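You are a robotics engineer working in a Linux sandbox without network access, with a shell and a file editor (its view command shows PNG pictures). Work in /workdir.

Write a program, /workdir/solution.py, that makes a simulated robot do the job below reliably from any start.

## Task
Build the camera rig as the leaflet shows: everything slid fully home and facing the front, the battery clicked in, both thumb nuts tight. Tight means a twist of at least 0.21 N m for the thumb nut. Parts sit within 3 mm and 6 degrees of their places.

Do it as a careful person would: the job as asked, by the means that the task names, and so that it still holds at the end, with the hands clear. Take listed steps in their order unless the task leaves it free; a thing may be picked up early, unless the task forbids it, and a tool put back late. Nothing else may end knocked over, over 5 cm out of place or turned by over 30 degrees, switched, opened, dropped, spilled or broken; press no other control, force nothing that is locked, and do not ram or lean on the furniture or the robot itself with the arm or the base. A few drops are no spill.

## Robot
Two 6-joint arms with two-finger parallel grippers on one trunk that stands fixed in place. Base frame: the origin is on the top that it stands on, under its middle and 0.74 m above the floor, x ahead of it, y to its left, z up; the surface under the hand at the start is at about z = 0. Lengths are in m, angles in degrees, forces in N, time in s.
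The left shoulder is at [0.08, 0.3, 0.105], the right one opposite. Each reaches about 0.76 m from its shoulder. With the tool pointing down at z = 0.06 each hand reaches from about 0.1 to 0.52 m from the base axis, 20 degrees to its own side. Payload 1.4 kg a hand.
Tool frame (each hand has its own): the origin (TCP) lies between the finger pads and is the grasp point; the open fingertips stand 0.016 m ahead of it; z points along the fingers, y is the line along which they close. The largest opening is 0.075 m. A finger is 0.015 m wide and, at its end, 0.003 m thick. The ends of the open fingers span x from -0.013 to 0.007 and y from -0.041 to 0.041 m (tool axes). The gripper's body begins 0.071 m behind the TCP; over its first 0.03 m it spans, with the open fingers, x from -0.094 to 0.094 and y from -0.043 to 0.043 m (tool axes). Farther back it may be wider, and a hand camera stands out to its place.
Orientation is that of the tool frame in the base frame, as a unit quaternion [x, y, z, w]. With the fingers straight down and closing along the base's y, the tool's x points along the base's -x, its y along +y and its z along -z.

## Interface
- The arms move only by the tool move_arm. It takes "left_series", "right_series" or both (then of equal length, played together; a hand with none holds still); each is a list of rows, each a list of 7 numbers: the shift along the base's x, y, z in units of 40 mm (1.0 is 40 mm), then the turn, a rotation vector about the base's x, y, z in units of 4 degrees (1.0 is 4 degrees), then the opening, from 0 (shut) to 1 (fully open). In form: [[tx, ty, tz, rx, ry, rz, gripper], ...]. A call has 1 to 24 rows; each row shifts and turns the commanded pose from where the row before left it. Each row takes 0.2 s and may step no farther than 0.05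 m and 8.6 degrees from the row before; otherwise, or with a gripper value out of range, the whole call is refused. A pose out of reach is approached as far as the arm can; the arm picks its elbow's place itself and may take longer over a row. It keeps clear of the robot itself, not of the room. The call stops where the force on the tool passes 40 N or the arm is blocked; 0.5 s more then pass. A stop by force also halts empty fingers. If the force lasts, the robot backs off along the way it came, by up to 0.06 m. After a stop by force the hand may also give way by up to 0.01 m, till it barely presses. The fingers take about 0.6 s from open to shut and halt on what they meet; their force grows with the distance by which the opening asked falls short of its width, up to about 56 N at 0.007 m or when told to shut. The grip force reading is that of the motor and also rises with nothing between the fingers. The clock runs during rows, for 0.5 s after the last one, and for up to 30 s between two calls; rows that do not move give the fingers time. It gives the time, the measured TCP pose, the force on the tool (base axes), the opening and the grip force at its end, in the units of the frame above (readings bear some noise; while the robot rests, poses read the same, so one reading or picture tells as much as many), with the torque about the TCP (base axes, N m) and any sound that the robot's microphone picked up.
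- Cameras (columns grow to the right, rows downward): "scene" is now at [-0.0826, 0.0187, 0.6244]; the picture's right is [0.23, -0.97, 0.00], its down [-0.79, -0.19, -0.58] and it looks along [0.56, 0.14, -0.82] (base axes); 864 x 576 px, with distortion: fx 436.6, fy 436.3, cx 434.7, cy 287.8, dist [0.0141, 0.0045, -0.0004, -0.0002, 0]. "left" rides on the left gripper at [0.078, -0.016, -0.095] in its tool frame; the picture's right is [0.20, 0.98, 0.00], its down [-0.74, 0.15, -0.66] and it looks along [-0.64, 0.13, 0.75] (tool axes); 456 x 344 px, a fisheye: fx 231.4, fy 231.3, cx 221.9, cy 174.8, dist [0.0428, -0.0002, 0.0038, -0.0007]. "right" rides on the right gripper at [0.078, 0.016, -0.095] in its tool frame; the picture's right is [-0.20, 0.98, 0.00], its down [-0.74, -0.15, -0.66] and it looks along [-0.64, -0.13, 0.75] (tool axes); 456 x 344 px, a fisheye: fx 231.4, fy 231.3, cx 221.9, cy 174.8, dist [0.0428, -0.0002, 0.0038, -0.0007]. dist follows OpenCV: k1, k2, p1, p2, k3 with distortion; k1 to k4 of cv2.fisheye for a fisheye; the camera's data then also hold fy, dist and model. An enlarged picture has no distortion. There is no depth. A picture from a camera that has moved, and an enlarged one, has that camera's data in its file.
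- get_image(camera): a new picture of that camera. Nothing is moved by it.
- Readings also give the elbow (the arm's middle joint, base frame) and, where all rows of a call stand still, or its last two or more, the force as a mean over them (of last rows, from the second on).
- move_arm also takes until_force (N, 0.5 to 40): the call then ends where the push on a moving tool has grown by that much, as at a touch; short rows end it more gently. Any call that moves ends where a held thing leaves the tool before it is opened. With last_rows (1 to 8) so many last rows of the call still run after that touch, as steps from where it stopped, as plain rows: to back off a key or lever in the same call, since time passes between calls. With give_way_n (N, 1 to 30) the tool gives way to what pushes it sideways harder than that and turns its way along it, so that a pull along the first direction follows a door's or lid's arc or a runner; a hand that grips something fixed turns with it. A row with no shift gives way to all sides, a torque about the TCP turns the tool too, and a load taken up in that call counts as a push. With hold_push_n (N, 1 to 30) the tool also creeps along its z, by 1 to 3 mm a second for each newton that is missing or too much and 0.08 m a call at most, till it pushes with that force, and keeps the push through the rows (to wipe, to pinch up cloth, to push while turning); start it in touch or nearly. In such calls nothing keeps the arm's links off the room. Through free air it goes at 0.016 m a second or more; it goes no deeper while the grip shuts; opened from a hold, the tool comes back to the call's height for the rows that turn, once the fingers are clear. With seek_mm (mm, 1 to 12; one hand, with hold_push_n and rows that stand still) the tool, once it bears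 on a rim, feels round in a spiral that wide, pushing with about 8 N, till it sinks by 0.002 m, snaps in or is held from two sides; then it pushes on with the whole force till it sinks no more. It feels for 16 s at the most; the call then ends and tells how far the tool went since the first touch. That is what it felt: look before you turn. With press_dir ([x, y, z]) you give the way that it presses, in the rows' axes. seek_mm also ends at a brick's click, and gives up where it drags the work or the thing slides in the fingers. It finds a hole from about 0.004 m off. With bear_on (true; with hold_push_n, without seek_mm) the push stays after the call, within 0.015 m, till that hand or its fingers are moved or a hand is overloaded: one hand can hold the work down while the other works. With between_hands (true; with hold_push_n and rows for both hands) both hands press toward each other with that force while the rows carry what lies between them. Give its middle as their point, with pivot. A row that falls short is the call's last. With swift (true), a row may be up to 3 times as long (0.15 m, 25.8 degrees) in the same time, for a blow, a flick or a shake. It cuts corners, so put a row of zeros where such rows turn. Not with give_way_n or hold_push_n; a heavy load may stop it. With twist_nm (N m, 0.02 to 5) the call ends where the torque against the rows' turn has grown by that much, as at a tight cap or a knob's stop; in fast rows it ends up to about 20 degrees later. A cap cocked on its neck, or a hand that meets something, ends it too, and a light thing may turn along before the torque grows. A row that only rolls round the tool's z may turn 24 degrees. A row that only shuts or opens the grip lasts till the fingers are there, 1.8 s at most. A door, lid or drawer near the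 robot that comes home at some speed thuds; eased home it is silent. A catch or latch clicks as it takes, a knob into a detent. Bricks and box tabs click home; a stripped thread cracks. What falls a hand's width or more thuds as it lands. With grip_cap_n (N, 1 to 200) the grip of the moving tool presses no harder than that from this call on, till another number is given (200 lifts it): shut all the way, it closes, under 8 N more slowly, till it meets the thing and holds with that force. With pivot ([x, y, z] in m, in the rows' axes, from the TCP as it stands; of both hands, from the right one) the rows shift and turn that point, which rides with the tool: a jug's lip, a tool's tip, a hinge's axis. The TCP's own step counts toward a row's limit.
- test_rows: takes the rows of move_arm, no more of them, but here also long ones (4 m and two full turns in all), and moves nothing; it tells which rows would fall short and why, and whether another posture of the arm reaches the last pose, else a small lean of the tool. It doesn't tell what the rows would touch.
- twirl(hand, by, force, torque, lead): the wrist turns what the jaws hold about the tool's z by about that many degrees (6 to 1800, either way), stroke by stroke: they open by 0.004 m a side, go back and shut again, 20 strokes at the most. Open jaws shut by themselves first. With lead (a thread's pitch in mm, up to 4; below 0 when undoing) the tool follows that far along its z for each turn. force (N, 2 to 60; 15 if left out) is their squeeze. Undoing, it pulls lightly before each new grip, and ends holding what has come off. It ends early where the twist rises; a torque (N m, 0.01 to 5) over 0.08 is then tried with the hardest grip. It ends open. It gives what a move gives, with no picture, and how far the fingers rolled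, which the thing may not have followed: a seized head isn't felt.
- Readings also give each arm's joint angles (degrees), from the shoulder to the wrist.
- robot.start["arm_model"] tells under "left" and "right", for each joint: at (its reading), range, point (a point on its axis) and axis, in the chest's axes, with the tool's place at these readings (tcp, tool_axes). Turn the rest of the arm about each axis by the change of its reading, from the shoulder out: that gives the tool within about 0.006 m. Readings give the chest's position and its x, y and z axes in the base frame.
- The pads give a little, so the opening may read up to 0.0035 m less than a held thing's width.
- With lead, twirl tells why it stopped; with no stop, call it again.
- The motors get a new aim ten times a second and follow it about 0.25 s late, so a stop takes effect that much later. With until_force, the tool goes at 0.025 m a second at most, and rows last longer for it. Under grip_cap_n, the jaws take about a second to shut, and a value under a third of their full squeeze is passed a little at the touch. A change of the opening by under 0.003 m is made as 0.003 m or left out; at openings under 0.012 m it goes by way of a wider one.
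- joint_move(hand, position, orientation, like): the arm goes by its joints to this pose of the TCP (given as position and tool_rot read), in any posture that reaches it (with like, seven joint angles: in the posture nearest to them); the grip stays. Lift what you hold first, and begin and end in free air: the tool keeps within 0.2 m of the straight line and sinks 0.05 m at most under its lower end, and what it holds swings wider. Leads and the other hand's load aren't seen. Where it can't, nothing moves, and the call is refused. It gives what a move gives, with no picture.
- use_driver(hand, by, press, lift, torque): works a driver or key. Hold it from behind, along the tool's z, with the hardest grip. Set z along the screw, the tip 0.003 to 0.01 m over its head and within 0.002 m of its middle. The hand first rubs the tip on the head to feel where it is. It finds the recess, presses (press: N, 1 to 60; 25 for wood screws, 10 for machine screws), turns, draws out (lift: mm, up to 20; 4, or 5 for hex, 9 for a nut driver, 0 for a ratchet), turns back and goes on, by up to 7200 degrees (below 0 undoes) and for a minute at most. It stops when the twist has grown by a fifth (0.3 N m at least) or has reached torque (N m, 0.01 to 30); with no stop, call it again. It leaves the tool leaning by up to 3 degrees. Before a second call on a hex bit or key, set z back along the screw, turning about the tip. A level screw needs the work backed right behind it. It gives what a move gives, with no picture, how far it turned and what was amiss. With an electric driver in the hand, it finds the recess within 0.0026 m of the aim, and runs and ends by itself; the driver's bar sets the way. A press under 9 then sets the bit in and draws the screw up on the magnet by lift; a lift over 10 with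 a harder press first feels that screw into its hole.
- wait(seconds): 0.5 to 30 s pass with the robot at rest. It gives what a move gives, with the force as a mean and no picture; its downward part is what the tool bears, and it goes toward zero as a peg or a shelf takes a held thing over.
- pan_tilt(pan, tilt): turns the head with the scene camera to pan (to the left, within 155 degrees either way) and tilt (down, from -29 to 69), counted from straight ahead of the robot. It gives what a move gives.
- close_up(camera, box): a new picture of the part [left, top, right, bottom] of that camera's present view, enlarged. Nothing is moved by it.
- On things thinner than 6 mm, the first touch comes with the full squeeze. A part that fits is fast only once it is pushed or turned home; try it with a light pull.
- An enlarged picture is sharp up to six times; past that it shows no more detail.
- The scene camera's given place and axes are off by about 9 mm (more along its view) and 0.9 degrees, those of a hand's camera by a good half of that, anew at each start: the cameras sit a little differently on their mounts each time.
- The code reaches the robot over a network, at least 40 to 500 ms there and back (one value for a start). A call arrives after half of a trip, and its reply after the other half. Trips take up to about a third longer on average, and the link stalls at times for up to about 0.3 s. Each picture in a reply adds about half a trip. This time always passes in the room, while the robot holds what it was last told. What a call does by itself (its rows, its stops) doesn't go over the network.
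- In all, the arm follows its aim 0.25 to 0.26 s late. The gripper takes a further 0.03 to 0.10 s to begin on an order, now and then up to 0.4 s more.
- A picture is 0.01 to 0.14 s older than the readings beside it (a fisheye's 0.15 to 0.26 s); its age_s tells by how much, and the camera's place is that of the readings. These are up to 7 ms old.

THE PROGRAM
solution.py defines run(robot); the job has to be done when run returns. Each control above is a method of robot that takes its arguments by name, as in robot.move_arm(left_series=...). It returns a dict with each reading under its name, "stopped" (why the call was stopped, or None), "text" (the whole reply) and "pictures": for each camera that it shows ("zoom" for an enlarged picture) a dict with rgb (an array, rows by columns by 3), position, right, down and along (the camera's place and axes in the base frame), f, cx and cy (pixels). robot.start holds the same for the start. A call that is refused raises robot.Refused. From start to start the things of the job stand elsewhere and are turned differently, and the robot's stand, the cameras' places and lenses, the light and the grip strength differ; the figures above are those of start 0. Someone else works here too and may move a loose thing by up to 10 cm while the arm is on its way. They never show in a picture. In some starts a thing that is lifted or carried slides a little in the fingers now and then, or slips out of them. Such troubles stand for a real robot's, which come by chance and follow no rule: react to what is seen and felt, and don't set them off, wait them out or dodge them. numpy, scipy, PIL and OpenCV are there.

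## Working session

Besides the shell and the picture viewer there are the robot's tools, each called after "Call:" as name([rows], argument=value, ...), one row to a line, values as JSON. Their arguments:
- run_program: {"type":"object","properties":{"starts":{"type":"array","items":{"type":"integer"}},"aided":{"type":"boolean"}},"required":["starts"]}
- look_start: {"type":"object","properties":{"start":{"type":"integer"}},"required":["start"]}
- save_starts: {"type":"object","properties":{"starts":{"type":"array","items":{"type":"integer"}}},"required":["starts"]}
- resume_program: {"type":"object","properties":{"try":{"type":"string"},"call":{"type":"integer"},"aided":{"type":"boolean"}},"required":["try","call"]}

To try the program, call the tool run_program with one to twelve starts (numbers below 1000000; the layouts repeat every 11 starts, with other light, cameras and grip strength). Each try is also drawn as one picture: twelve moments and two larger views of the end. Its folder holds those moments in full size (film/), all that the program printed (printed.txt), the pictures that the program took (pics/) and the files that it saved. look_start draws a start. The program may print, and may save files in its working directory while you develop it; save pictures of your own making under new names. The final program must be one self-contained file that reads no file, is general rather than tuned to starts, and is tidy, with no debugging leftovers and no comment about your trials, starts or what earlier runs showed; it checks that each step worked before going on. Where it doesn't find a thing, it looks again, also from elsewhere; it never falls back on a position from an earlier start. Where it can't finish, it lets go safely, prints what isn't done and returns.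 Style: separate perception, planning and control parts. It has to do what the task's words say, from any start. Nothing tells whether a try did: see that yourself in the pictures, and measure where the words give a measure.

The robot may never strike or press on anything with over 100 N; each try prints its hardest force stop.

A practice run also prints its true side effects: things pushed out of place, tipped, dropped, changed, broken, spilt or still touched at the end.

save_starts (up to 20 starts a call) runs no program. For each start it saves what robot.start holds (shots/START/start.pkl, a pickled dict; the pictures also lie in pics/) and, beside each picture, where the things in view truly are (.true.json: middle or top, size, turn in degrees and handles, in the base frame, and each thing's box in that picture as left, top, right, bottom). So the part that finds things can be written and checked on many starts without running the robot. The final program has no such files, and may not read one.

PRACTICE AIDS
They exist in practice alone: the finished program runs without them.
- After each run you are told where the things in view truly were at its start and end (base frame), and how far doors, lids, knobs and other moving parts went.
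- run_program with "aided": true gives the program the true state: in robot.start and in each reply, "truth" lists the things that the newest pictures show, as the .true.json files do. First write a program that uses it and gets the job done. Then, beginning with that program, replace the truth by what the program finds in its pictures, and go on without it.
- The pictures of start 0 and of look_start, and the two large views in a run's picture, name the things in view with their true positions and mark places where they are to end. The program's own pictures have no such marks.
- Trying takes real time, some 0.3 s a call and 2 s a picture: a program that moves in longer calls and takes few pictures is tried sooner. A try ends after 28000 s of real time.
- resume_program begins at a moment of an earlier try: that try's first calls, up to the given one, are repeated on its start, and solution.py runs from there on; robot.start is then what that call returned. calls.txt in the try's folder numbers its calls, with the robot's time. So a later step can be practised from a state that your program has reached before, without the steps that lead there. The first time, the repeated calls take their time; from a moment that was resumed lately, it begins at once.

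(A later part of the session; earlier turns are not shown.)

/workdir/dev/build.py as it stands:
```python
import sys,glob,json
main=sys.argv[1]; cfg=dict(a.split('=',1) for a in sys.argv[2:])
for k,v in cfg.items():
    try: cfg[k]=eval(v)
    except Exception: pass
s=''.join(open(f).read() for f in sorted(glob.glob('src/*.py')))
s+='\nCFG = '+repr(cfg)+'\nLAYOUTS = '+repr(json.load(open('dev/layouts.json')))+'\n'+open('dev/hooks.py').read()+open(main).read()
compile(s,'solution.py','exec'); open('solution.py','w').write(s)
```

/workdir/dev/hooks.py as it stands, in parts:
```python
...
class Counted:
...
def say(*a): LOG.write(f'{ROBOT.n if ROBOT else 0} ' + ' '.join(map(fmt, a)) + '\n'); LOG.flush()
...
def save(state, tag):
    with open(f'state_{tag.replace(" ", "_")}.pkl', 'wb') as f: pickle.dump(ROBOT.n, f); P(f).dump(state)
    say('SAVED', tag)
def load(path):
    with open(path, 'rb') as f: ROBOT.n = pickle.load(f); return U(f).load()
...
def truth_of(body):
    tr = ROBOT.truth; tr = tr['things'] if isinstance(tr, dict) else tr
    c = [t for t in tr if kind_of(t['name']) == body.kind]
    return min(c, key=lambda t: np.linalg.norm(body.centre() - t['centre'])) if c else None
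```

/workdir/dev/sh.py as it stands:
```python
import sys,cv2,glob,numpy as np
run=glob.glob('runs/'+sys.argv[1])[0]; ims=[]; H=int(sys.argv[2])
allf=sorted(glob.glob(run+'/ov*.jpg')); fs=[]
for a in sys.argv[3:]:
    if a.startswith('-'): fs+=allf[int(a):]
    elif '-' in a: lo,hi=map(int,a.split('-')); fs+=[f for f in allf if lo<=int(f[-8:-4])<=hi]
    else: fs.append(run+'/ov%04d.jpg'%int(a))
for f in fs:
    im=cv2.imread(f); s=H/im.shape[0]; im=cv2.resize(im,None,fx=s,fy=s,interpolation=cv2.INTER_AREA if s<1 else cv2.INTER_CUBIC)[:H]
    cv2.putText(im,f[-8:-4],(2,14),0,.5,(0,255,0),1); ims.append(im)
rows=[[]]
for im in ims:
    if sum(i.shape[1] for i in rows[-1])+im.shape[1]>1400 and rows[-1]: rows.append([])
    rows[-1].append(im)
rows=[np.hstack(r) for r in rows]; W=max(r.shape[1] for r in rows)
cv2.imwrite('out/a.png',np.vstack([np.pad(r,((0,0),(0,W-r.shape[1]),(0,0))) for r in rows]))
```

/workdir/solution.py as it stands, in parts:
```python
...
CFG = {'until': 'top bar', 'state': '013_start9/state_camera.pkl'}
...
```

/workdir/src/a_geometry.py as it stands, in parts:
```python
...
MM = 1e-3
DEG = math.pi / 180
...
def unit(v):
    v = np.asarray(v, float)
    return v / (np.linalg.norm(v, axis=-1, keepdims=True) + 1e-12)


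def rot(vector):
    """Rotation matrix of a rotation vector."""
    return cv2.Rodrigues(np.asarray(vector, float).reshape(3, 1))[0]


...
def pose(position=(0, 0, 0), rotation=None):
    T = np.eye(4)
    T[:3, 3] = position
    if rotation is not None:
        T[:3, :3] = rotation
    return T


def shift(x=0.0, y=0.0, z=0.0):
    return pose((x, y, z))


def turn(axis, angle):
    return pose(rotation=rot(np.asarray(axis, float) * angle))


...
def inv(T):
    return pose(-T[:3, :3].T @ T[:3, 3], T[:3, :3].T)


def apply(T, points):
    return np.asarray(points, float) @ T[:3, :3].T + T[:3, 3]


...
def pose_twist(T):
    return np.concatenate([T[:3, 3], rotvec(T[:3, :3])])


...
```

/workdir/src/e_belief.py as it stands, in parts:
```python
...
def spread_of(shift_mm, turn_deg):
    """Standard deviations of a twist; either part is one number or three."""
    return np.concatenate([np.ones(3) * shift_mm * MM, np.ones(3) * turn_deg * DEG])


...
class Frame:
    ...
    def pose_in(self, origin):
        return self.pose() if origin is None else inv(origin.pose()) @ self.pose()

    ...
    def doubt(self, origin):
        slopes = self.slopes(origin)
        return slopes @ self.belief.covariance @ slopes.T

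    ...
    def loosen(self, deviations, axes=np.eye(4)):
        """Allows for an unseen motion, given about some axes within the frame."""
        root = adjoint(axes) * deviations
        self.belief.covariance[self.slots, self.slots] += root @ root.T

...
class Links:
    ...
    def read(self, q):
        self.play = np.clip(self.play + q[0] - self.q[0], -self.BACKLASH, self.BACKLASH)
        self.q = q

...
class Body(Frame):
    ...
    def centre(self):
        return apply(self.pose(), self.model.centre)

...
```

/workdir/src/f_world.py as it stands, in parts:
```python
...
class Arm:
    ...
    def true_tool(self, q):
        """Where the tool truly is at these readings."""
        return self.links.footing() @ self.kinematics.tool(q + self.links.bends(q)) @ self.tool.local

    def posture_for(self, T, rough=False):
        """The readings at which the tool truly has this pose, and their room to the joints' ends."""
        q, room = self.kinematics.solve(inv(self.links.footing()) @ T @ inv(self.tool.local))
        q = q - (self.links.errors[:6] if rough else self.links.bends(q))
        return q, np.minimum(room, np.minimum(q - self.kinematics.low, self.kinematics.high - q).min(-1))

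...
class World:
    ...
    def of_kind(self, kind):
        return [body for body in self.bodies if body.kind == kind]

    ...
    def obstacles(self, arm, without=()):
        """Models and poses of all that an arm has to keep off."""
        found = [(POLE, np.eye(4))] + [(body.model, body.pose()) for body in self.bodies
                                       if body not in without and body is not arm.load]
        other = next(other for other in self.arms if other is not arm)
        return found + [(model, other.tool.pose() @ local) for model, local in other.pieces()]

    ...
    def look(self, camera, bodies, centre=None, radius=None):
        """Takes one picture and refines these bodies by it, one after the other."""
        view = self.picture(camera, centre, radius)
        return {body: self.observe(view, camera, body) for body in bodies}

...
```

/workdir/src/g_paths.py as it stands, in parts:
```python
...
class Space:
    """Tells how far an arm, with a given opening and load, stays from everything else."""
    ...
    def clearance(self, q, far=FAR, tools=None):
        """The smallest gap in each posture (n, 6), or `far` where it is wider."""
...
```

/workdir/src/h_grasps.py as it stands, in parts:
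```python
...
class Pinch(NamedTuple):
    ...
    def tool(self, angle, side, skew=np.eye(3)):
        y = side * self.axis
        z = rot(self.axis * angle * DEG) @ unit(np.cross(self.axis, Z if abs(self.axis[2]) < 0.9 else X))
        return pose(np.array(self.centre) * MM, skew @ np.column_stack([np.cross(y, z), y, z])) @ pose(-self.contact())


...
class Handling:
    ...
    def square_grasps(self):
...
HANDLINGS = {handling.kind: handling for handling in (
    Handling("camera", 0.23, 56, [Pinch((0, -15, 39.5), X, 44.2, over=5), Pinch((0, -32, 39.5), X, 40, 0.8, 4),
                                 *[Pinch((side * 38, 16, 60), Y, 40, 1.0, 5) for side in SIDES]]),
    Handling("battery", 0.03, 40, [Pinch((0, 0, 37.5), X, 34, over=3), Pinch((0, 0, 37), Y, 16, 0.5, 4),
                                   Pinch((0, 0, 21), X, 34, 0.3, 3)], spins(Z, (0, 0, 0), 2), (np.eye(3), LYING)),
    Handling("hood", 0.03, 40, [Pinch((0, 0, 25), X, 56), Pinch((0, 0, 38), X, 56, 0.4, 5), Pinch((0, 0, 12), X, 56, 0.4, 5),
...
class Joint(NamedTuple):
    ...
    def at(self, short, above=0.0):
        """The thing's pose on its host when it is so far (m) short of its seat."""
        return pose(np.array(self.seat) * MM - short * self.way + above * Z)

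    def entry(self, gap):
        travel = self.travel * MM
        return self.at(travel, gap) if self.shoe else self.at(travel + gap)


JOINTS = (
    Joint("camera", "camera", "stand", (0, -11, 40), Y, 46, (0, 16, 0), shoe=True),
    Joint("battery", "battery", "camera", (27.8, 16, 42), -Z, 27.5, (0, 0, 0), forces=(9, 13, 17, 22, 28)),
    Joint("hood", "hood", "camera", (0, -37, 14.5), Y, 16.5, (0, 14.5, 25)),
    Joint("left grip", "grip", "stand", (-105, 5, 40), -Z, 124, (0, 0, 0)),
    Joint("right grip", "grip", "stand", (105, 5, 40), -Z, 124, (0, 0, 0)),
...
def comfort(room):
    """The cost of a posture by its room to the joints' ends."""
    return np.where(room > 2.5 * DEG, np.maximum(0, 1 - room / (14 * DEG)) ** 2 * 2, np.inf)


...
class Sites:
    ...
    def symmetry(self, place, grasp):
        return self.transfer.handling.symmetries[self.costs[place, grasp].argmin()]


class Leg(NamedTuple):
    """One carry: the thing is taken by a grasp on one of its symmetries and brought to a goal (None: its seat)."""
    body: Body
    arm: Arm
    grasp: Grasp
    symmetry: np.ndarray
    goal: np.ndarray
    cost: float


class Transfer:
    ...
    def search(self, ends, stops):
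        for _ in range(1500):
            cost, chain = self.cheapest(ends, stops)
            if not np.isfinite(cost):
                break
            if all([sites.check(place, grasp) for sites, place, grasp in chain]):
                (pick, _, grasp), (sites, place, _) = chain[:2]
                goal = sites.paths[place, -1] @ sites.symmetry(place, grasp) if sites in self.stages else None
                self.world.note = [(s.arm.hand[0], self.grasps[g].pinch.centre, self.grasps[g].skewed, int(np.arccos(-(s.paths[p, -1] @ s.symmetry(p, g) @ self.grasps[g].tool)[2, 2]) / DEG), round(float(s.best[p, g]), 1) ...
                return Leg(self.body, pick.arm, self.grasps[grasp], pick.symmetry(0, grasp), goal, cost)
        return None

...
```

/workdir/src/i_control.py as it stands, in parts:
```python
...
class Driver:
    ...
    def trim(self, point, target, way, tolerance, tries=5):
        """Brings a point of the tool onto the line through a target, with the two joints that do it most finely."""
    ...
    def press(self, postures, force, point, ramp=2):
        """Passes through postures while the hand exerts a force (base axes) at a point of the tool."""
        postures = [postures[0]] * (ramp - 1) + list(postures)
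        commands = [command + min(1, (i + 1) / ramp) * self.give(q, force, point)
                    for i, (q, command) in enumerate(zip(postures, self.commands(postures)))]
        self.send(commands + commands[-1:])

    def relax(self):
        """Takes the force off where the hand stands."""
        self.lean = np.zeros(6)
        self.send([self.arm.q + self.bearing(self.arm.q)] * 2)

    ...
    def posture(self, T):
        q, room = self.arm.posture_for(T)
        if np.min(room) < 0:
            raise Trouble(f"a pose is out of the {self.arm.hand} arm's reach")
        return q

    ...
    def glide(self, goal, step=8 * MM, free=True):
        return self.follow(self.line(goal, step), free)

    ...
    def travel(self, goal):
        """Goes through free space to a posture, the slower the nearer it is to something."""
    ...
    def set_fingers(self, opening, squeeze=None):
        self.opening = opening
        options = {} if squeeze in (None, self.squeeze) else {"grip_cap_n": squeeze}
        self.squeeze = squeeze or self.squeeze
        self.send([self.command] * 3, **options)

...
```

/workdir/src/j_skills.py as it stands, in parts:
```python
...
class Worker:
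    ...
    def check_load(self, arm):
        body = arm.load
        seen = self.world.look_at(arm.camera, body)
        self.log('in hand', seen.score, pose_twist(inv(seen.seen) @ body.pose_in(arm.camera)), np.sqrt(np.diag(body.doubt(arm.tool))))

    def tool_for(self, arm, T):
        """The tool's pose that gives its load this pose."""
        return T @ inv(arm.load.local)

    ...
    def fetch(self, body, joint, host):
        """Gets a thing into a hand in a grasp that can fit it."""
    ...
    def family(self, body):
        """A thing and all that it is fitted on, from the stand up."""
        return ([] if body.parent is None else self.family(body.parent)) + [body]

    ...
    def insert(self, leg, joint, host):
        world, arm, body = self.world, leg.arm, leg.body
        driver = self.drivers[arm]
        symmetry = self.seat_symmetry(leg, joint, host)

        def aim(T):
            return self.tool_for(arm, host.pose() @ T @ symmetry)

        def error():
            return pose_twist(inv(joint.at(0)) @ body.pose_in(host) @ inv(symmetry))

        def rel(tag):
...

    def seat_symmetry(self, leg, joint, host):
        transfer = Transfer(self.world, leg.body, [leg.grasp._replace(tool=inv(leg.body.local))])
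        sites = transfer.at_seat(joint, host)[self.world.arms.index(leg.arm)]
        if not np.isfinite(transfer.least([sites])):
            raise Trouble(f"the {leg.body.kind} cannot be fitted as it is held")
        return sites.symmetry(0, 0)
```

View /workdir/runs/014_start9/film.png

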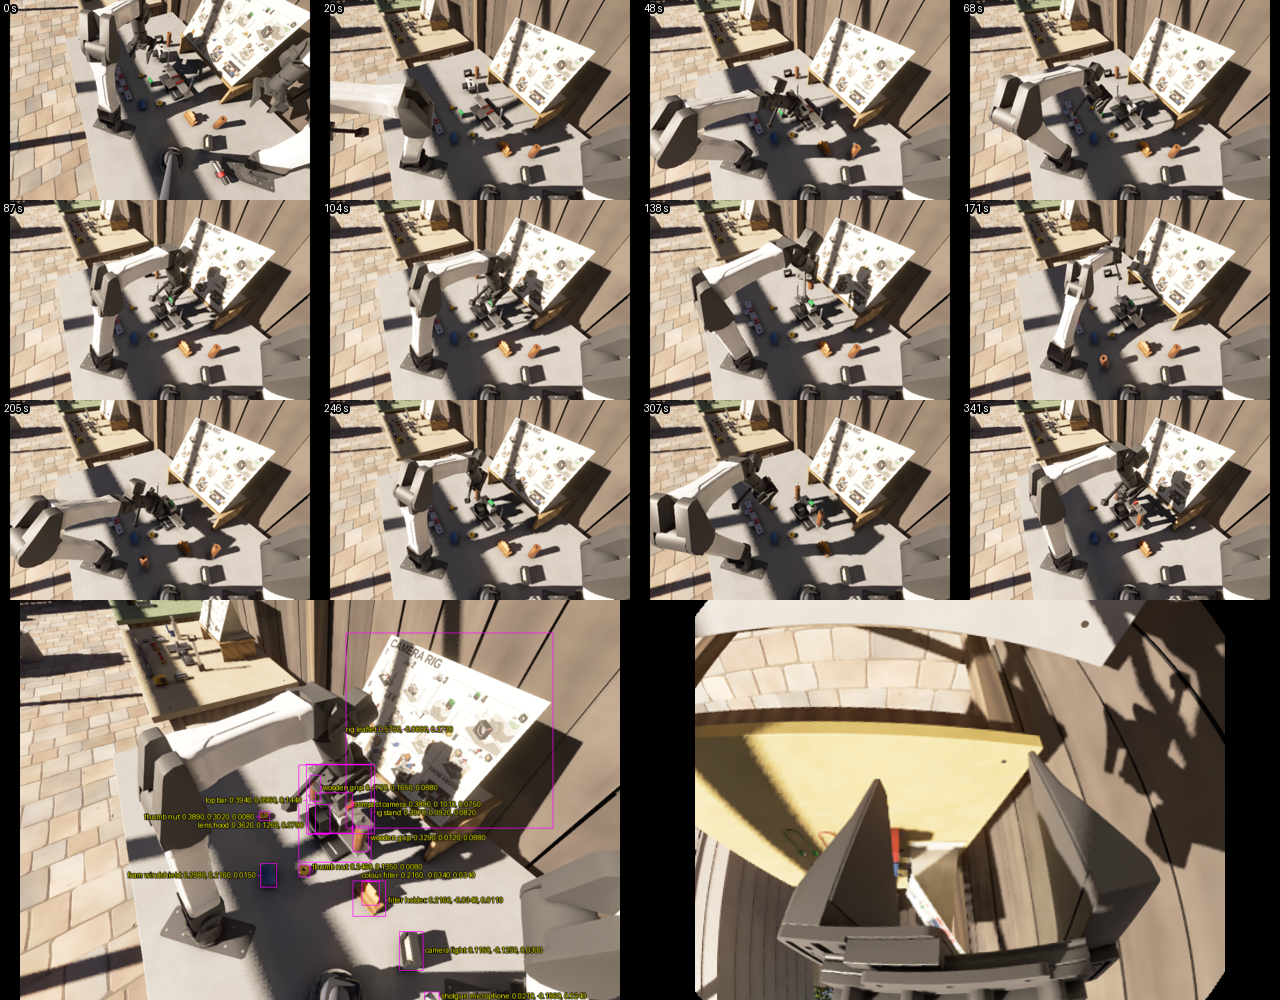

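```bash
cd /workdir; cat > dev/m4.py <<'E'
FINGERTIP = np.array([1.75, 0, 16]) * MM
def pressing_pose(world, arm, point, way, body):
    side = unit(np.cross(way, X if abs(way[0]) < 0.9 else Y))
    base = np.column_stack([np.cross(side, way), side, way])
    choices = [(lean, rot(rot(way * toward * DEG) @ side * lean * DEG) @ rot(way * roll * DEG) @ base)
               for lean in range(0, 50, 10) for toward in range(0, 360 if lean else 1, 30) for roll in range(0, 360, 20)]
    tools = np.array([pose(point, R) @ pose(-FINGERTIP) for _, R in choices])
    q, room = arm.posture_for(np.array([pose(0.012 * way) @ tools, pose(-0.02 * way) @ tools]))
    costs = comfort(room.min(0)) + np.array([(lean / 25) ** 2 for lean, _ in choices]) + 3*np.abs(q[0,:,4])
    space = Space(arm, world.obstacles(arm, [body]), world.wall, 0.0)
    for i in np.argsort(costs):
        if np.isfinite(costs[i]) and space.clearance(q[:1, i])[0] > 8 * MM:
            say('press pose', choices[i][0], q[0, i] / DEG * spread_of(1, 1))
            return tools[i]
def run(robot):
    global ROBOT
    ROBOT = Counted(robot)
    k = load('/workdir/runs/' + CFG['state']); w = k.world
    j = JOINTS[1]; host = w.of_kind('camera')[0]; body = w.of_kind('battery')[0]; arm = w.arms[0]; d = k.drivers[arm]
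    def err(): return pose_twist(inv(j.at(0)) @ body.pose_in(host))
    top = lambda: apply(body.pose(), np.array([0, 0, 43]) * MM)
    T = pressing_pose(w, arm, top(), -Z, body)
    d.travel(d.posture(shift(z=0.02) @ T))
    d.set_fingers(0.0, 20)
    w.look(arm.camera, k.family(body), body.centre(), 0.05); say('before', err())
    T[:3, 3] += top() - apply(T, FINGERTIP)
    d.glide(shift(z=0.004) @ T)
    d.glide(shift(z=-0.001) @ T, 2 * MM, free=False)
    tip = lambda: np.round(apply(inv(host.pose() @ j.at(0)) @ arm.tool.pose(), FINGERTIP) / MM - [0, 0, 43], 1)
    say('touch', tip())
    for f in CFG['forces']:
        d.press([arm.q], -f * Z, FINGERTIP, 3)
        say('push', f, tip(), d.reply['left_contact_force'], d.reply['text'][:0])
        if 'click' in d.reply['text']: say(d.reply['text'])
        d.relax(); say('relaxed', tip(), d.reply['left_contact_force'])
        body.loosen(spread_of(np.array([.3, .3, 4]), 1))
        w.look(arm.camera, [body], body.centre(), 0.05); say('seen', err())
        if err()[2] < 0.002: break
    d.glide(shift(z=0.02) @ T, free=False)
    w.look(w.scene, [body], body.centre(), 0.05); say('seen', err(), truth_of(body))
E
python3 dev/build.py dev/m4.py state=014_start9/state_battery.pkl "forces=(8,14,20,26,32,38)"
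```

```text
(no output)
```

Call:
resume_program(try="014_start9", call=74, aided=true)

```text
start 9: the program ran to its end; ended at 148 s after 23 calls; force stops 0; side effects: none; picture: runs/015_start9/film.png
truly, at the start (base frame, m): rig stand middle [0.397, 0.092, 0.082], turned -133.0 degrees; compact camera middle [0.572, 0.258, 0.035], turned -150.0 degrees; lens hood middle [0.717, 0.306, 0.025], turned -55.0 degrees; wooden grip middle [0.711, 0.232, 0.048], turned 6.0 degrees; wooden grip middle [0.217, -0.159, 0.048], turned 76.0 degrees; top bar middle [0.298, 0.388, 0.009], turned -136.0 degrees; camera light middle [0.116, -0.125, 0.03], turned -169.0 degrees; colour filter middle [0.216, -0.034, 0.034], turned -131.0 degrees; shotgun microphone middle [0.021, -0.186, 0.024], turned 134.0 degrees; foam windshield middle [0.208, 0.216, 0.015], turned -60.0 degrees; camera battery middle [0.351, 0.227, 0.022], turned -129.0 degrees; thumb nut middle [0.389, 0.302, 0.008], turned -10.0 degrees; thumb nut middle [0.246, 0.135, 0.008], turned -4.0 degrees; filter holder middle [0.216, -0.034, 0.011], turned -131.0 degrees; rig leaflet middle [0.575, -0.08, 0.273], turned -135.0 degrees
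truly, at the end (base frame, m): rig stand middle [0.397, 0.092, 0.082], turned -133.0 degrees; compact camera middle [0.388, 0.102, 0.075], turned -135.0 degrees; lens hood middle [0.717, 0.306, 0.025], turned -55.0 degrees; wooden grip middle [0.711, 0.232, 0.048], turned 6.0 degrees; wooden grip middle [0.217, -0.159, 0.048], turned 76.0 degrees; top bar middle [0.298, 0.388, 0.009], turned -136.0 degrees; camera light middle [0.116, -0.125, 0.03], turned -169.0 degrees; colour filter middle [0.216, -0.034, 0.034], turned -131.0 degrees; shotgun microphone middle [0.021, -0.186, 0.024], turned 134.0 degrees; foam windshield middle [0.208, 0.216, 0.015], turned -60.0 degrees; camera battery middle [0.38, 0.07, 0.103], turned -135.0 degrees; thumb nut middle [0.389, 0.302, 0.008], turned -10.0 degrees; thumb nut middle [0.246, 0.135, 0.008], turned -4.0 degrees; rig leaflet middle [0.575, -0.08, 0.273], turned -135.0 degrees; filter holder middle [0.216, -0.034, 0.011], turned -131.0 degrees
```

```bash
cd /workdir; cat runs/015_start9/log.txt | cut -c1-220
```

```text
74 press pose 10 [-29.0 15.4 86.2 70.3 0.5 -107.9]
78      see l stand 0.93 656mm [-1.2 2.5 -1.1 0.5 0.6 0.2] 
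78      see l camera 1.12 1227mm [1.1 0.1 1.5 -0.1 -0.1 -0.3] 
78      see l battery 0.95 249mm [-0.2 0.9 0.2 1.2 0.3 -0.5] 
78 before [-0.1 0.6 8.5 1.7 -1.2 -0.2]
80 touch [-1.7  0.5 11.2]
81 push 8 [-2.4 -3.1  9.5] [1.7, -1.7, 7.5] 
82 relaxed [-1.5 -0.6 10.8] [0.6, 0.1, 1.3]
83      see l battery 0.97 246mm [0.6 -0.9 0.5 -1.5 -0.2 0.1] 
83 seen [0.0 0.3 9.0 0.6 -1.3 -0.2]
84 push 14 [-4.  -4.1  8.2] [0.9, -1.8, 12.0] 
85 relaxed [-2.8 -0.7 10.6] [0.5, -0.2, 2.0]
86      see l battery 0.96 248mm [0.0 -0.3 1.0 -0.3 -0.7 0.6] 
86 seen [0.0 0.2 10.0 0.5 -1.9 0.3]
87 push 20 [-3.1 -6.   5.8] [1.0, -2.3, 16.3] 
88 relaxed [-1.6 -0.8 10.5] [1.2, -0.3, 2.2]
89      see l battery 1.00 247mm [0.4 -0.4 -0.8 -0.0 0.6 -0.0] 
89 seen [0.1 0.2 9.3 0.5 -1.3 0.3]
90 push 26 [-2.5 -7.   1. ] [1.9, -3.0, 20.2] 
91 relaxed [-1.6 -0.8 10.3] [-0.3, 0.2, 3.8]
92      see l battery 0.97 248mm [0.2 -0.2 0.2 -0.2 0.2 -0.1] 
92 seen [0.2 0.1 9.5 0.4 -1.1 0.2]
93    text: heard: snap
93 push 32 [-2.2 -9.  -7.8] [2.4, -5.3, 24.4] 
94 relaxed [-1.3 -2.5  1.2] [-1.1, 1.6, 1.5]
95      see l battery 0.92 217mm [-0.0 -1.4 -8.9 -0.8 1.4 -0.6] 
95 seen [0.3 -0.1 0.9 -0.0 0.0 -0.3]
97      see s battery 1.12 231mm [-0.5 -1.0 -1.9 0.8 0.2 -0.9] 
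97 seen [-0.0 -1.0 -1.0 0.7 0.1 -0.8] {'name': 'camera battery', 'centre': [0.38, 0.07, 0.103], 'size': [0.034, 0.016, 0.043], 'yaw': -135.0, 'tilt': 0, 'foot_top_z': [0.082, 0.125]}
```

```bash
cd /workdir; cat > dev/m5.py <<'E'
def plan_strokes(world, arm, nut, T):
    """The grasp and the angles (falling) of the longest good stroke round a nut."""
    angles = np.arange(0, 720, 6) * DEG
    turns = np.array([T @ turn(Z, -a) for a in angles[:60]])
    space = Space(arm, world.obstacles(arm, [nut]), world.wall, 0.048)
    best = None
    for grasp in HANDLINGS['nut'].square_grasps():
        lean = math.acos(np.clip(-grasp.tool[2, 2], -1, 1))
        if lean > 50 * DEG or grasp.tool[0, 1] < 0: continue
        q, room = arm.posture_for(turns @ grasp.tool)
        ok = room > 6 * DEG
        if ok.any(): ok[ok] = space.clearance(q[ok], 0.01) > 2 * MM
        ok = np.tile(ok, 2); runs, n = ndimage.label(ok)
        if not n: continue
        idx = max((np.flatnonzero(runs == i + 1) for i in range(n)), key=len)
        span = (len(idx) - 1) * 6
        worth = min(span, 150) - 1.5 * lean / DEG
        if len(idx) > 26: idx = idx[(len(idx) - 26) // 2:][:26]
        if best is None or worth > best[0]: best = worth, grasp, -angles[idx], lean / DEG
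    return best
def run(robot):
    global ROBOT
    ROBOT = Counted(robot)
    k = load('/workdir/runs/' + CFG['state']); w = k.world
    j = JOINTS[CFG.get('j', 6)]; host = w.of_kind('stand')[0]
    body = min((b for b in w.of_kind(j.kind) if not b.fitted), key=lambda b: np.linalg.norm(b.centre() - apply(host.pose(), np.array(j.seat) * MM)))
    for a in w.arms:
        b = plan_strokes(w, a, body, host.pose() @ j.at(0)); say(a.hand, b and (b[0], b[3], len(b[2])))
    leg = k.fetch(body, j, host); arm = leg.arm; d = k.drivers[arm]
    sym = k.seat_symmetry(leg, j, host)
    aim = lambda T: k.tool_for(arm, host.pose() @ T @ sym)
    err = lambda: pose_twist(inv(j.at(0)) @ body.pose_in(host) @ inv(sym))
    rel = lambda tag: say(tag, err(), d.reply[arm.hand + '_contact_force'], d.reply[arm.hand + '_ft_torque'])
    bar = w.of_kind('bar')[0]; point = lambda: apply(body.local, np.zeros(3))
    top = lambda: apply(host.pose() @ j.entry(0), np.zeros(3))
    d.travel(d.posture(aim(j.entry(0.012)))); k.check_load(arm)
    w.look(arm.camera, [host, bar, body])
    for c in (arm.camera, w.scene): w.look(c, [host, bar, body], top(), 0.06)
    d.glide(aim(j.entry(0.004)))
    for c in (arm.camera, w.scene): w.look(c, [host, bar, body], top(), 0.03)
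    rel('hover'); say('doubt', np.sqrt(np.diag(body.doubt(host))))
    d.trim(point(), top(), -Z, 0.7 * MM, 4); rel('trimmed')
    d.glide(aim(j.at(0.009)), 3 * MM, free=False); rel('peck')
    d.press([arm.q], -3 * Z, point()); rel('pressed')
    d.relax(); rel('relaxed')
    for c in (arm.camera, w.scene): w.look(c, [host, bar, body], top(), 0.03)
    rel('seen'); say(truth_of(body))
    k.nut, k.sym, k.arm = body, sym, arm
    save(k, 'nut')
E
python3 dev/build.py dev/m5.py state=014_start9/state_top_bar.pkl
```

```text
(no output)
```

Call:
resume_program(try="014_start9", call=212, aided=true)

```text
start 9: the program crashed; ended at 358 s after 9 calls; force stops 0; side effects: vr nut0 is still touched; picture: runs/016_start9/film.png
truly, at the start (base frame, m): rig stand middle [0.397, 0.092, 0.082], turned -133.0 degrees; compact camera middle [0.572, 0.258, 0.035], turned -150.0 degrees; lens hood middle [0.717, 0.306, 0.025], turned -55.0 degrees; wooden grip middle [0.711, 0.232, 0.048], turned 6.0 degrees; wooden grip middle [0.217, -0.159, 0.048], turned 76.0 degrees; top bar middle [0.298, 0.388, 0.009], turned -136.0 degrees; camera light middle [0.116, -0.125, 0.03], turned -169.0 degrees; colour filter middle [0.216, -0.034, 0.034], turned -131.0 degrees; shotgun microphone middle [0.021, -0.186, 0.024], turned 134.0 degrees; foam windshield middle [0.208, 0.216, 0.015], turned -60.0 degrees; camera battery middle [0.351, 0.227, 0.022], turned -129.0 degrees; thumb nut middle [0.389, 0.302, 0.008], turned -10.0 degrees; thumb nut middle [0.246, 0.135, 0.008], turned -4.0 degrees; filter holder middle [0.216, -0.034, 0.011], turned -131.0 degrees; rig leaflet middle [0.575, -0.08, 0.273], turned -135.0 degrees
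truly, at the end (base frame, m): rig stand middle [0.397, 0.092, 0.082], turned -133.0 degrees; compact camera middle [0.389, 0.101, 0.075], turned -134.0 degrees; lens hood middle [0.362, 0.126, 0.079], turned -134.0 degrees; wooden grip middle [0.472, 0.165, 0.088], turned 107.0 degrees; wooden grip middle [0.329, 0.012, 0.088], turned 137.0 degrees; top bar middle [0.394, 0.096, 0.144], turned -133.0 degrees; camera light middle [0.116, -0.125, 0.03], turned -169.0 degrees; colour filter middle [0.216, -0.034, 0.034], turned -131.0 degrees; shotgun microphone middle [0.021, -0.186, 0.024], turned 134.0 degrees; foam windshield middle [0.208, 0.216, 0.015], turned -60.0 degrees; camera battery middle [0.382, 0.069, 0.113], turned -134.0 degrees; thumb nut middle [0.391, 0.303, 0.038], turned -10.0 degrees; thumb nut middle [0.246, 0.135, 0.008], turned -4.0 degrees; filter holder middle [0.216, -0.034, 0.011], turned -131.0 degrees
Traceback (most recent call last):
  File "solution.py", line 2126, in run
    sym = k.seat_symmetry(leg, j, host)
  File "solution.py", line 2017, in seat_symmetry
    raise Trouble(f"the {leg.body.kind} cannot be fitted as it is held")
<run_path>.Trouble: the nut cannot be fitted as it is held
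```

```bash
cd /workdir; cat runs/016_start9/log.txt | cut -c1-220; ls runs/016_start9
```

```text
212 left (73.49999999987725, 35.00000000008183, 22)
212 right None
212 leg nut [('l', (0, 0, 11), False, 25, 0.7), ('l', (0, 0, 11), False, 24, 1.1)]
215      see l nut 1.28 183mm [0.1 1.2 0.4 -0.5 -0.0 0.0] 
217      see l nut 1.24 189mm [-0.2 0.4 0.1 -0.6 0.1 0.0] 
218 at grasp [0.1 0.9 0.1 0.1 0.2 -0.2]
219 width 0.0264 28.4 35.8
221      see l nut 1.14 152mm [0.1 -0.2 0.4 -0.9 0.0 -0.0] 
221 in hand 1.141 [0.1 -0.2 0.3 -0.8 0.0 -0.0] [0.3 0.9 0.6 0.9 0.7 1.0]
calls.txt
film
film.png
follow.pkl
log.txt
ov0215.jpg
ov0217.jpg
ov0221.jpg
pics
printed.txt
solution.py
```

```bash
cd /workdir; python3 - <<'E'
import re
s=open('src/h_grasps.py').read()
s=s.replace('''    """One carry: the thing is taken by a grasp on one of its symmetries and brought to a goal (None: its seat)."""
    body: Body
    arm: Arm
    grasp: Grasp
    symmetry: np.ndarray
    goal: np.ndarray
    cost: float
''','''    """One carry: the thing is taken by a grasp on one of its symmetries and brought to a goal (None: its seat)."""
    body: Body
    arm: Arm
    grasp: Grasp
    symmetry: np.ndarray
    goal: np.ndarray
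    seat_symmetry: np.ndarray
    cost: float
''')
s=s.replace("pick.symmetry(0, grasp), goal, cost)","pick.symmetry(0, grasp), goal, sites.symmetry(place, grasp), cost)")
open('src/h_grasps.py','w').write(s)
s=open('src/j_skills.py').read()
s=s.replace("symmetry = self.seat_symmetry(leg, joint, host)","symmetry = leg.seat_symmetry")
s=s[:s.index("\n    def seat_symmetry")]
open('src/j_skills.py','w').write(s)
E
sed -i 's/sym = k.seat_symmetry(leg, j, host)/sym = leg.seat_symmetry/' dev/m5.py
python3 dev/build.py dev/m5.py state=014_start9/state_top_bar.pkl
```

```text
(no output)
```

Call:
resume_program(try="014_start9", call=212, aided=true)

```text
start 9: the program ran to its end; ended at 375 s after 23 calls; force stops 0; side effects: vr nut0 is still touched; picture: runs/017_start9/film.png
truly, at the start (base frame, m): rig stand middle [0.397, 0.092, 0.082], turned -133.0 degrees; compact camera middle [0.572, 0.258, 0.035], turned -150.0 degrees; lens hood middle [0.717, 0.306, 0.025], turned -55.0 degrees; wooden grip middle [0.711, 0.232, 0.048], turned 6.0 degrees; wooden grip middle [0.217, -0.159, 0.048], turned 76.0 degrees; top bar middle [0.298, 0.388, 0.009], turned -136.0 degrees; camera light middle [0.116, -0.125, 0.03], turned -169.0 degrees; colour filter middle [0.216, -0.034, 0.034], turned -131.0 degrees; shotgun microphone middle [0.021, -0.186, 0.024], turned 134.0 degrees; foam windshield middle [0.208, 0.216, 0.015], turned -60.0 degrees; camera battery middle [0.351, 0.227, 0.022], turned -129.0 degrees; thumb nut middle [0.389, 0.302, 0.008], turned -10.0 degrees; thumb nut middle [0.246, 0.135, 0.008], turned -4.0 degrees; filter holder middle [0.216, -0.034, 0.011], turned -131.0 degrees; rig leaflet middle [0.575, -0.08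, 0.273], turned -135.0 degrees
truly, at the end (base frame, m): rig stand middle [0.397, 0.092, 0.082], turned -133.0 degrees; compact camera middle [0.389, 0.101, 0.075], turned -134.0 degrees; lens hood middle [0.362, 0.126, 0.079], turned -134.0 degrees; wooden grip middle [0.472, 0.165, 0.088], turned 107.0 degrees; wooden grip middle [0.329, 0.012, 0.088], turned 137.0 degrees; top bar middle [0.394, 0.096, 0.144], turned -133.0 degrees; camera light middle [0.116, -0.125, 0.03], turned -169.0 degrees; colour filter middle [0.216, -0.034, 0.034], turned -131.0 degrees; shotgun microphone middle [0.021, -0.186, 0.024], turned 134.0 degrees; foam windshield middle [0.208, 0.216, 0.015], turned -60.0 degrees; camera battery middle [0.382, 0.069, 0.113], turned -134.0 degrees; thumb nut middle [0.473, 0.166, 0.171], turned 2.0 degrees; thumb nut middle [0.246, 0.135, 0.008], turned -4.0 degrees; rig leaflet middle [0.575, -0.08, 0.273], turned -135.0 degrees; filter holder middle [0.216, -0.034, 0.011], turned -131.0 degrees
```

```bash
cd /workdir; cat runs/017_start9/log.txt | cut -c1-220; python3 dev/sh.py 017_start9 400 221-260
```

```text
212 left (73.49999999987725, 35.00000000008183, 22)
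212 right None
212 leg nut [('l', (0, 0, 11), False, 25, 0.7), ('l', (0, 0, 11), False, 24, 1.1)]
215      see l nut 1.28 183mm [0.1 1.2 0.4 -0.5 0.0 0.0] 
217      see l nut 1.26 189mm [-0.2 0.5 -0.0 -0.5 0.1 0.0] 
218 at grasp [0.6 0.5 0.0 -0.0 -0.0 -0.2]
219 width 0.0264 28.4 35.6
221      see l nut 1.16 148mm [0.1 0.0 0.3 -0.8 -0.1 -0.0] 
221 in hand 1.156 [0.1 0.0 0.3 -0.7 -0.1 -0.0] [0.3 0.9 0.6 0.9 0.7 1.0]
224      see l nut 1.11 150mm [-0.0 -0.0 0.0 -0.2 0.1 0.0] 
224 in hand 1.107 [-0.0 -0.0 0.0 -0.1 0.1 0.0] [0.2 0.8 0.5 0.7 0.6 1.0]
225      see l stand 1.01 170mm [-0.6 1.3 -0.4 0.3 -0.0 -0.0] 
225      see l bar 1.03 691mm [0.2 -0.0 -0.6 0.1 -0.1 0.0] 
225      see l nut 0.90 161mm [-0.5 -0.3 -0.1 -0.0 0.6 0.0] 
226      see l stand 0.81 68mm [-0.2 -0.1 -0.1 0.0 -0.0 0.1] 
226      see l bar 1.11 406mm [-0.2 -0.2 0.0 -0.2 0.0 0.0] 
226      see l nut 1.01 150mm [-0.1 -0.2 -0.0 -0.1 0.4 0.0] 
227      see s stand 1.08 58mm [-0.0 -0.1 -0.0 0.0 -0.0 0.0] 
227      see s bar 1.21 701mm [-0.0 0.1 0.0 -0.0 -0.0 -0.2] 
227      see s nut 1.08 114mm [-0.3 -0.4 -0.3 -0.2 0.2 -0.0] 
229      see l stand 1.04 27mm [0.0 0.1 -0.0 -0.0 0.0 -0.0] BAD
229      see l bar 1.21 160mm [0.2 0.1 0.2 0.0 -0.0 -0.0] 
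229      see l nut 1.12 150mm [0.1 0.0 0.0 -0.1 0.0 -0.0] 
230      see s stand 1.32 22mm [-0.0 -0.1 -0.0 0.0 -0.0 0.0] BAD
230      see s bar 1.20 672mm [-0.1 0.1 0.0 0.0 -0.0 -0.1] 
230      see s nut 1.11 113mm [-0.1 -0.1 -0.0 -0.1 0.3 -0.0] 
230 hover [-0.7 -0.1 18.6 -0.1 -0.2 0.2] [2.4, -1.4, 1.0] [-0.01, 0.03, -0.07]
230 doubt [0.4 0.6 0.5 0.5 0.5 1.0]
230 trimmed [-0.7 -0.1 18.6 -0.1 -0.2 0.2] [2.4, -1.4, 1.0] [-0.01, 0.03, -0.07]
231 peck [-1.2 0.9 17.6 0.9 0.4 0.1] [3.6, -0.2, 5.1] [-0.01, 0.07, -0.01]
232 pressed [0.5 -1.3 17.1 0.6 0.1 0.1] [-2.7, 0.6, -1.3] [0.03, -0.09, -0.03]
233 relaxed [0.4 -1.1 17.5 0.6 0.2 0.1] [-2.5, 0.4, -1.4] [0.0, -0.02, 0.0]
234      see l stand 1.00 24mm [0.1 0.1 -0.0 -0.0 0.0 -0.0] BAD
234      see l bar 1.18 158mm [0.2 0.0 -0.0 -0.1 -0.0 -0.0] 
234      see l nut 1.13 150mm [0.1 0.0 0.0 -0.0 0.0 -0.0] 
235      see s stand 1.31 20mm [-0.0 -0.0 -0.0 0.0 -0.0 0.0] BAD
235      see s bar 1.20 670mm [-0.0 0.1 0.0 -0.0 -0.0 -0.0] 
235      see s nut 1.08 110mm [0.0 -0.1 0.1 0.0 0.2 -0.0] 
235 seen [0.2 -1.1 17.6 0.7 0.2 0.1] [-2.5, 0.4, -1.4] [0.0, -0.02, 0.0]
235 {'name': 'thumb nut', 'centre': [0.473, 0.166, 0.171], 'size': [0.028, 0.028, 0.015], 'yaw': 2.0, 'tilt': 1, 'foot_top_z': [0.164, 0.179]}
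235 SAVED nut
```

View /workdir/out/a.png

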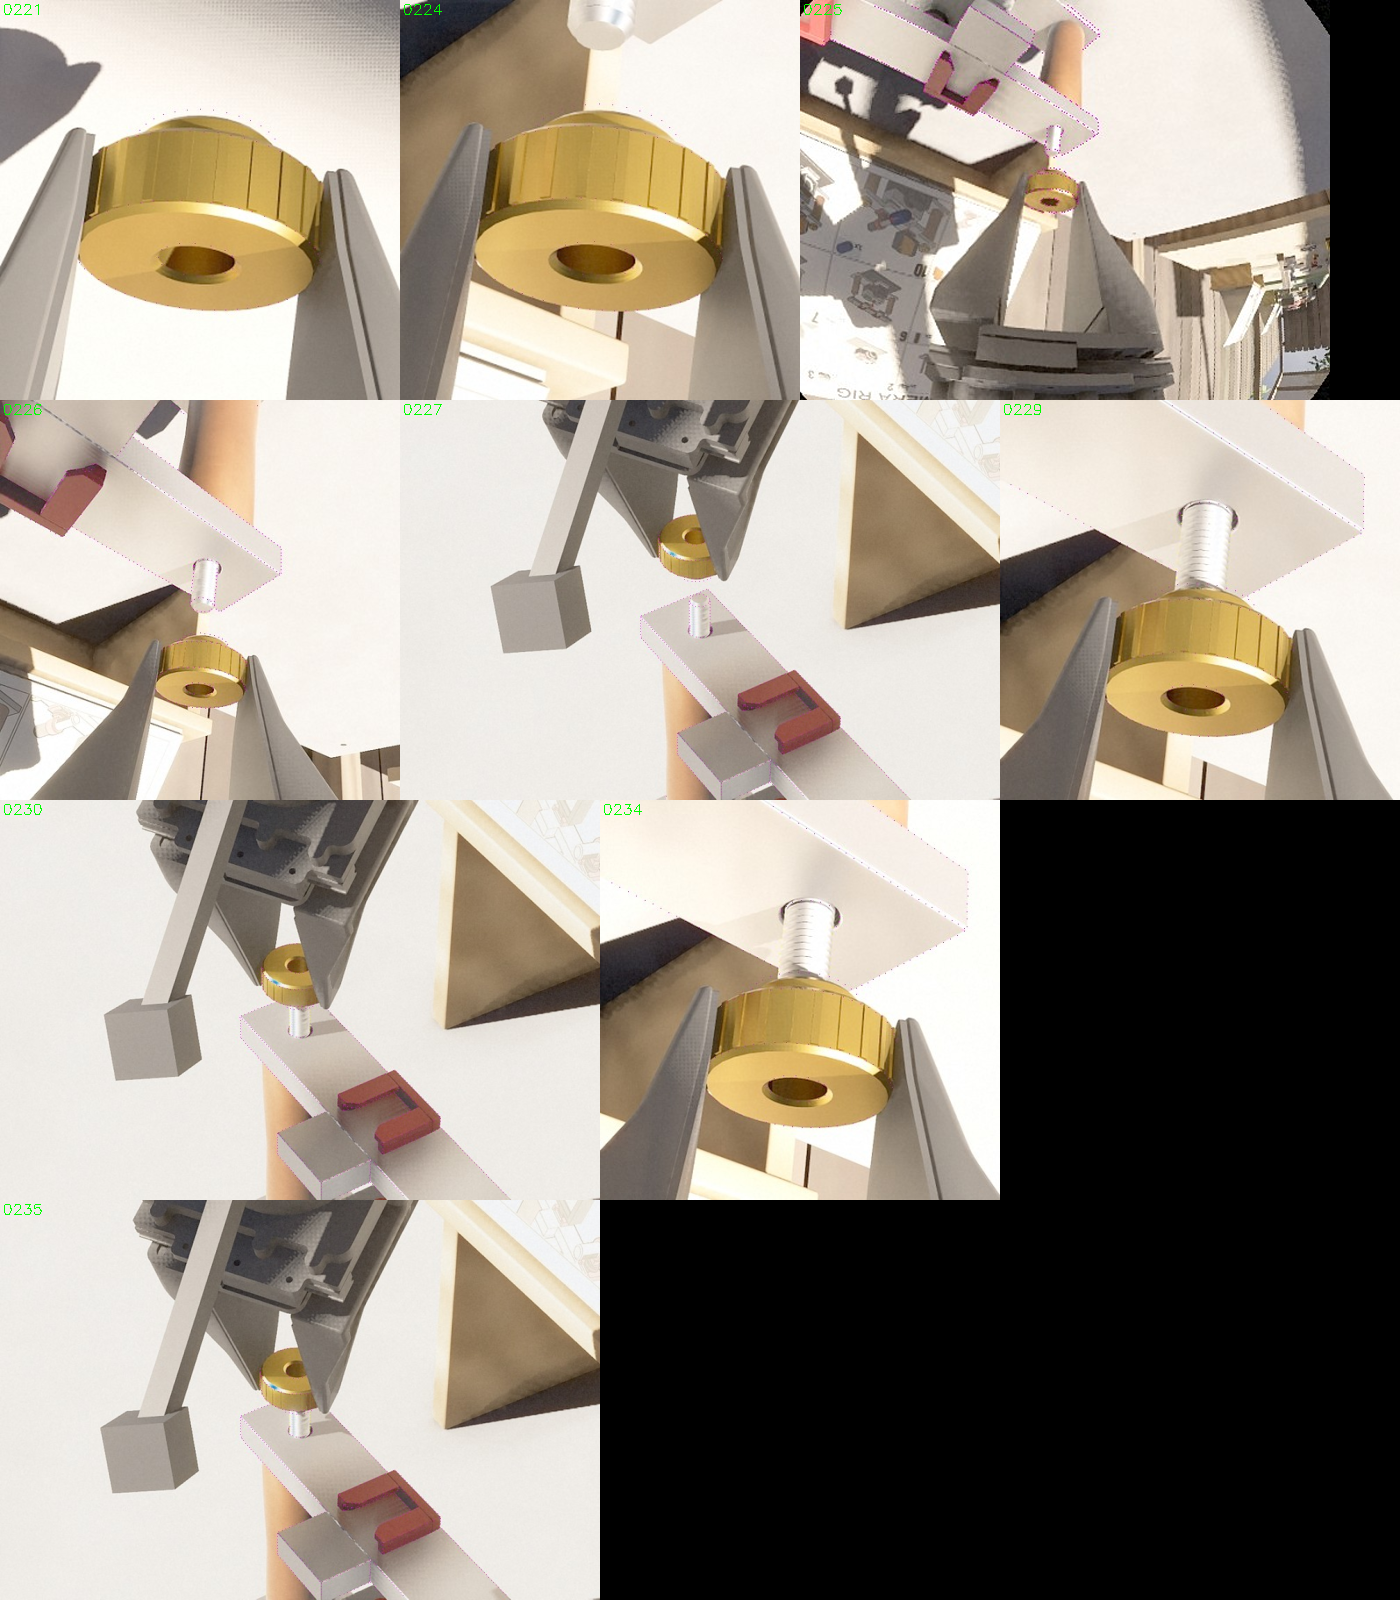

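```bash
cd /workdir; python3 - <<'E'
s=open('dev/m5.py').read()
head=s[:s.index('def run(robot)')]
open('dev/nut_head.py','w').write(head)
open('dev/m6.py','w').write(head+'''
def run(robot):
    global ROBOT
    ROBOT = Counted(robot)
    k = load('/workdir/runs/' + CFG['state']); w = k.world
    j = JOINTS[CFG.get('j', 6)]; host = w.of_kind('stand')[0]
    body, sym, arm = k.nut, k.sym, k.arm; d = k.drivers[arm]
    aim = lambda T: k.tool_for(arm, host.pose() @ T @ sym)
    err = lambda: pose_twist(inv(j.at(0)) @ body.pose_in(host) @ inv(sym))
    def rel(tag):
        t = truth_of(body); say(tag, err(), d.reply[arm.hand + '_contact_force'], d.reply[arm.hand + '_ft_torque'])
    bar = w.of_kind('bar')[0]; point = lambda: apply(body.local, np.zeros(3))
    top = lambda o=(0, 0): apply(host.pose() @ j.entry(0), np.array([*o, 0]) * MM)
    for o in [(0, 0), (0.7, 0), (0, 0.7), (-0.7, 0), (0, -0.7), (0, 0), (1, 1), (1, -1)]:
        d.glide(aim(j.entry(0.004)), free=False)
        d.trim(point(), top(o), -Z, 0.5 * MM, 5); rel(f'trimmed {o}')
        d.glide(shift(z=-0.008) @ arm.true_tool(arm.q), 2 * MM, free=False); rel('peck')
        w.look(arm.camera, [bar, body], top(), 0.03); rel('seen'); say(truth_of(body))
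        if err()[2] < 0.016: break
    save(k, 'nut')
''')
E
python3 dev/build.py dev/m6.py state=017_start9/state_nut.pkl
```

```text
(no output)
```

Call:
resume_program(try="017_start9", call=235, aided=true)

```text
start 9: the program ran to its end; ended at 412 s after 32 calls; force stops 0; side effects: vr nut0 is still touched; picture: runs/018_start9/film.png
truly, at the start (base frame, m): rig stand middle [0.397, 0.092, 0.082], turned -133.0 degrees; compact camera middle [0.572, 0.258, 0.035], turned -150.0 degrees; lens hood middle [0.717, 0.306, 0.025], turned -55.0 degrees; wooden grip middle [0.711, 0.232, 0.048], turned 6.0 degrees; wooden grip middle [0.217, -0.159, 0.048], turned 76.0 degrees; top bar middle [0.298, 0.388, 0.009], turned -136.0 degrees; camera light middle [0.116, -0.125, 0.03], turned -169.0 degrees; colour filter middle [0.216, -0.034, 0.034], turned -131.0 degrees; shotgun microphone middle [0.021, -0.186, 0.024], turned 134.0 degrees; foam windshield middle [0.208, 0.216, 0.015], turned -60.0 degrees; camera battery middle [0.351, 0.227, 0.022], turned -129.0 degrees; thumb nut middle [0.389, 0.302, 0.008], turned -10.0 degrees; thumb nut middle [0.246, 0.135, 0.008], turned -4.0 degrees; filter holder middle [0.216, -0.034, 0.011], turned -131.0 degrees; rig leaflet middle [0.575, -0.08, 0.273], turned -135.0 degrees
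truly, at the end (base frame, m): rig stand middle [0.397, 0.092, 0.082], turned -133.0 degrees; compact camera middle [0.389, 0.101, 0.075], turned -134.0 degrees; lens hood middle [0.362, 0.126, 0.079], turned -134.0 degrees; wooden grip middle [0.472, 0.165, 0.088], turned 107.0 degrees; wooden grip middle [0.329, 0.012, 0.088], turned 137.0 degrees; top bar middle [0.394, 0.096, 0.144], turned -133.0 degrees; camera light middle [0.116, -0.125, 0.03], turned -169.0 degrees; colour filter middle [0.216, -0.034, 0.034], turned -131.0 degrees; shotgun microphone middle [0.021, -0.186, 0.024], turned 134.0 degrees; foam windshield middle [0.208, 0.216, 0.015], turned -60.0 degrees; camera battery middle [0.382, 0.069, 0.113], turned -134.0 degrees; thumb nut middle [0.473, 0.166, 0.169], turned 2.0 degrees; thumb nut middle [0.246, 0.135, 0.008], turned -4.0 degrees; rig leaflet middle [0.575, -0.08, 0.273], turned -135.0 degrees; filter holder middle [0.216, -0.034, 0.011], turned -131.0 degrees
```

```bash
cd /workdir; grep -vE "  see|  trim" runs/018_start9/log.txt | cut -c1-220
```

```text
241 trimmed (0, 0) [0.3 -0.4 22.3 -0.2 -0.4 0.0] [-1.0, 0.3, -0.9] [0.05, -0.03, 0.04]
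242 peck [0.3 1.3 17.7 0.5 -0.3 -0.0] [3.4, -2.0, 3.2] [0.02, 0.05, 0.0]
243 seen [0.1 1.4 17.8 0.5 -0.2 -0.0] [3.4, -2.0, 3.2] [0.02, 0.05, 0.0]
243 {'name': 'thumb nut', 'centre': [0.475, 0.164, 0.172], 'size': [0.028, 0.028, 0.015], 'yaw': 2.0, 'tilt': 1, 'foot_top_z': [0.164, 0.179]}
249 trimmed (0.7, 0) [0.4 0.9 22.3 0.1 -0.2 -0.0] [1.4, -0.8, 0.5] [-0.01, 0.02, 0.0]
250 peck [1.2 2.7 17.7 0.5 -0.1 -0.3] [4.6, -0.6, 3.0] [0.02, 0.03, 0.03]
251 seen [1.0 2.7 17.8 0.5 -0.0 -0.3] [4.6, -0.6, 3.0] [0.02, 0.03, 0.03]
251 {'name': 'thumb nut', 'centre': [0.475, 0.163, 0.172], 'size': [0.028, 0.028, 0.015], 'yaw': 1.0, 'tilt': 1, 'foot_top_z': [0.164, 0.18]}
252 trimmed (0, 0.7) [-0.3 1.0 23.6 0.5 0.2 -0.2] [-4.1, 1.8, -3.8] [-0.01, -0.01, -0.05]
253 peck [-2.5 2.3 17.8 0.9 0.4 -0.1] [4.7, -2.3, 3.3] [0.04, 0.11, 0.02]
254 seen [-2.2 2.5 17.7 0.9 0.4 -0.0] [4.7, -2.3, 3.3] [0.04, 0.11, 0.02]
254 {'name': 'thumb nut', 'centre': [0.477, 0.165, 0.172], 'size': [0.028, 0.028, 0.015], 'yaw': 2.0, 'tilt': 1, 'foot_top_z': [0.164, 0.179]}
259 trimmed (-0.7, 0) [-0.3 0.2 23.2 -0.1 -0.1 0.1] [-1.4, 1.1, -2.0] [-0.03, 0.02, 0.01]
260 peck [-1.2 2.4 17.8 0.2 0.1 0.1] [4.5, -1.5, 2.8] [0.01, 0.05, 0.0]
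261 seen [-1.2 2.5 17.8 0.3 0.1 0.1] [4.5, -1.5, 2.8] [0.01, 0.05, 0.0]
261 {'name': 'thumb nut', 'centre': [0.476, 0.164, 0.172], 'size': [0.028, 0.028, 0.015], 'yaw': 2.0, 'tilt': 1, 'foot_top_z': [0.164, 0.18]}
265 trimmed (0, -0.7) [0.2 -0.4 24.5 0.3 0.1 0.1] [-0.4, 0.2, -2.6] [-0.02, -0.03, 0.03]
266 peck [-0.1 -0.3 15.8 0.0 -0.0 0.3] [3.4, -1.3, 2.0] [-0.03, 0.07, -0.02]
267 seen [-0.0 -0.4 15.5 0.0 -0.0 0.3] [3.4, -1.3, 2.0] [-0.03, 0.07, -0.02]
267 {'name': 'thumb nut', 'centre': [0.473, 0.165, 0.169], 'size': [0.028, 0.028, 0.015], 'yaw': 2.0, 'tilt': 2, 'foot_top_z': [0.161, 0.177]}
267 SAVED nut
```

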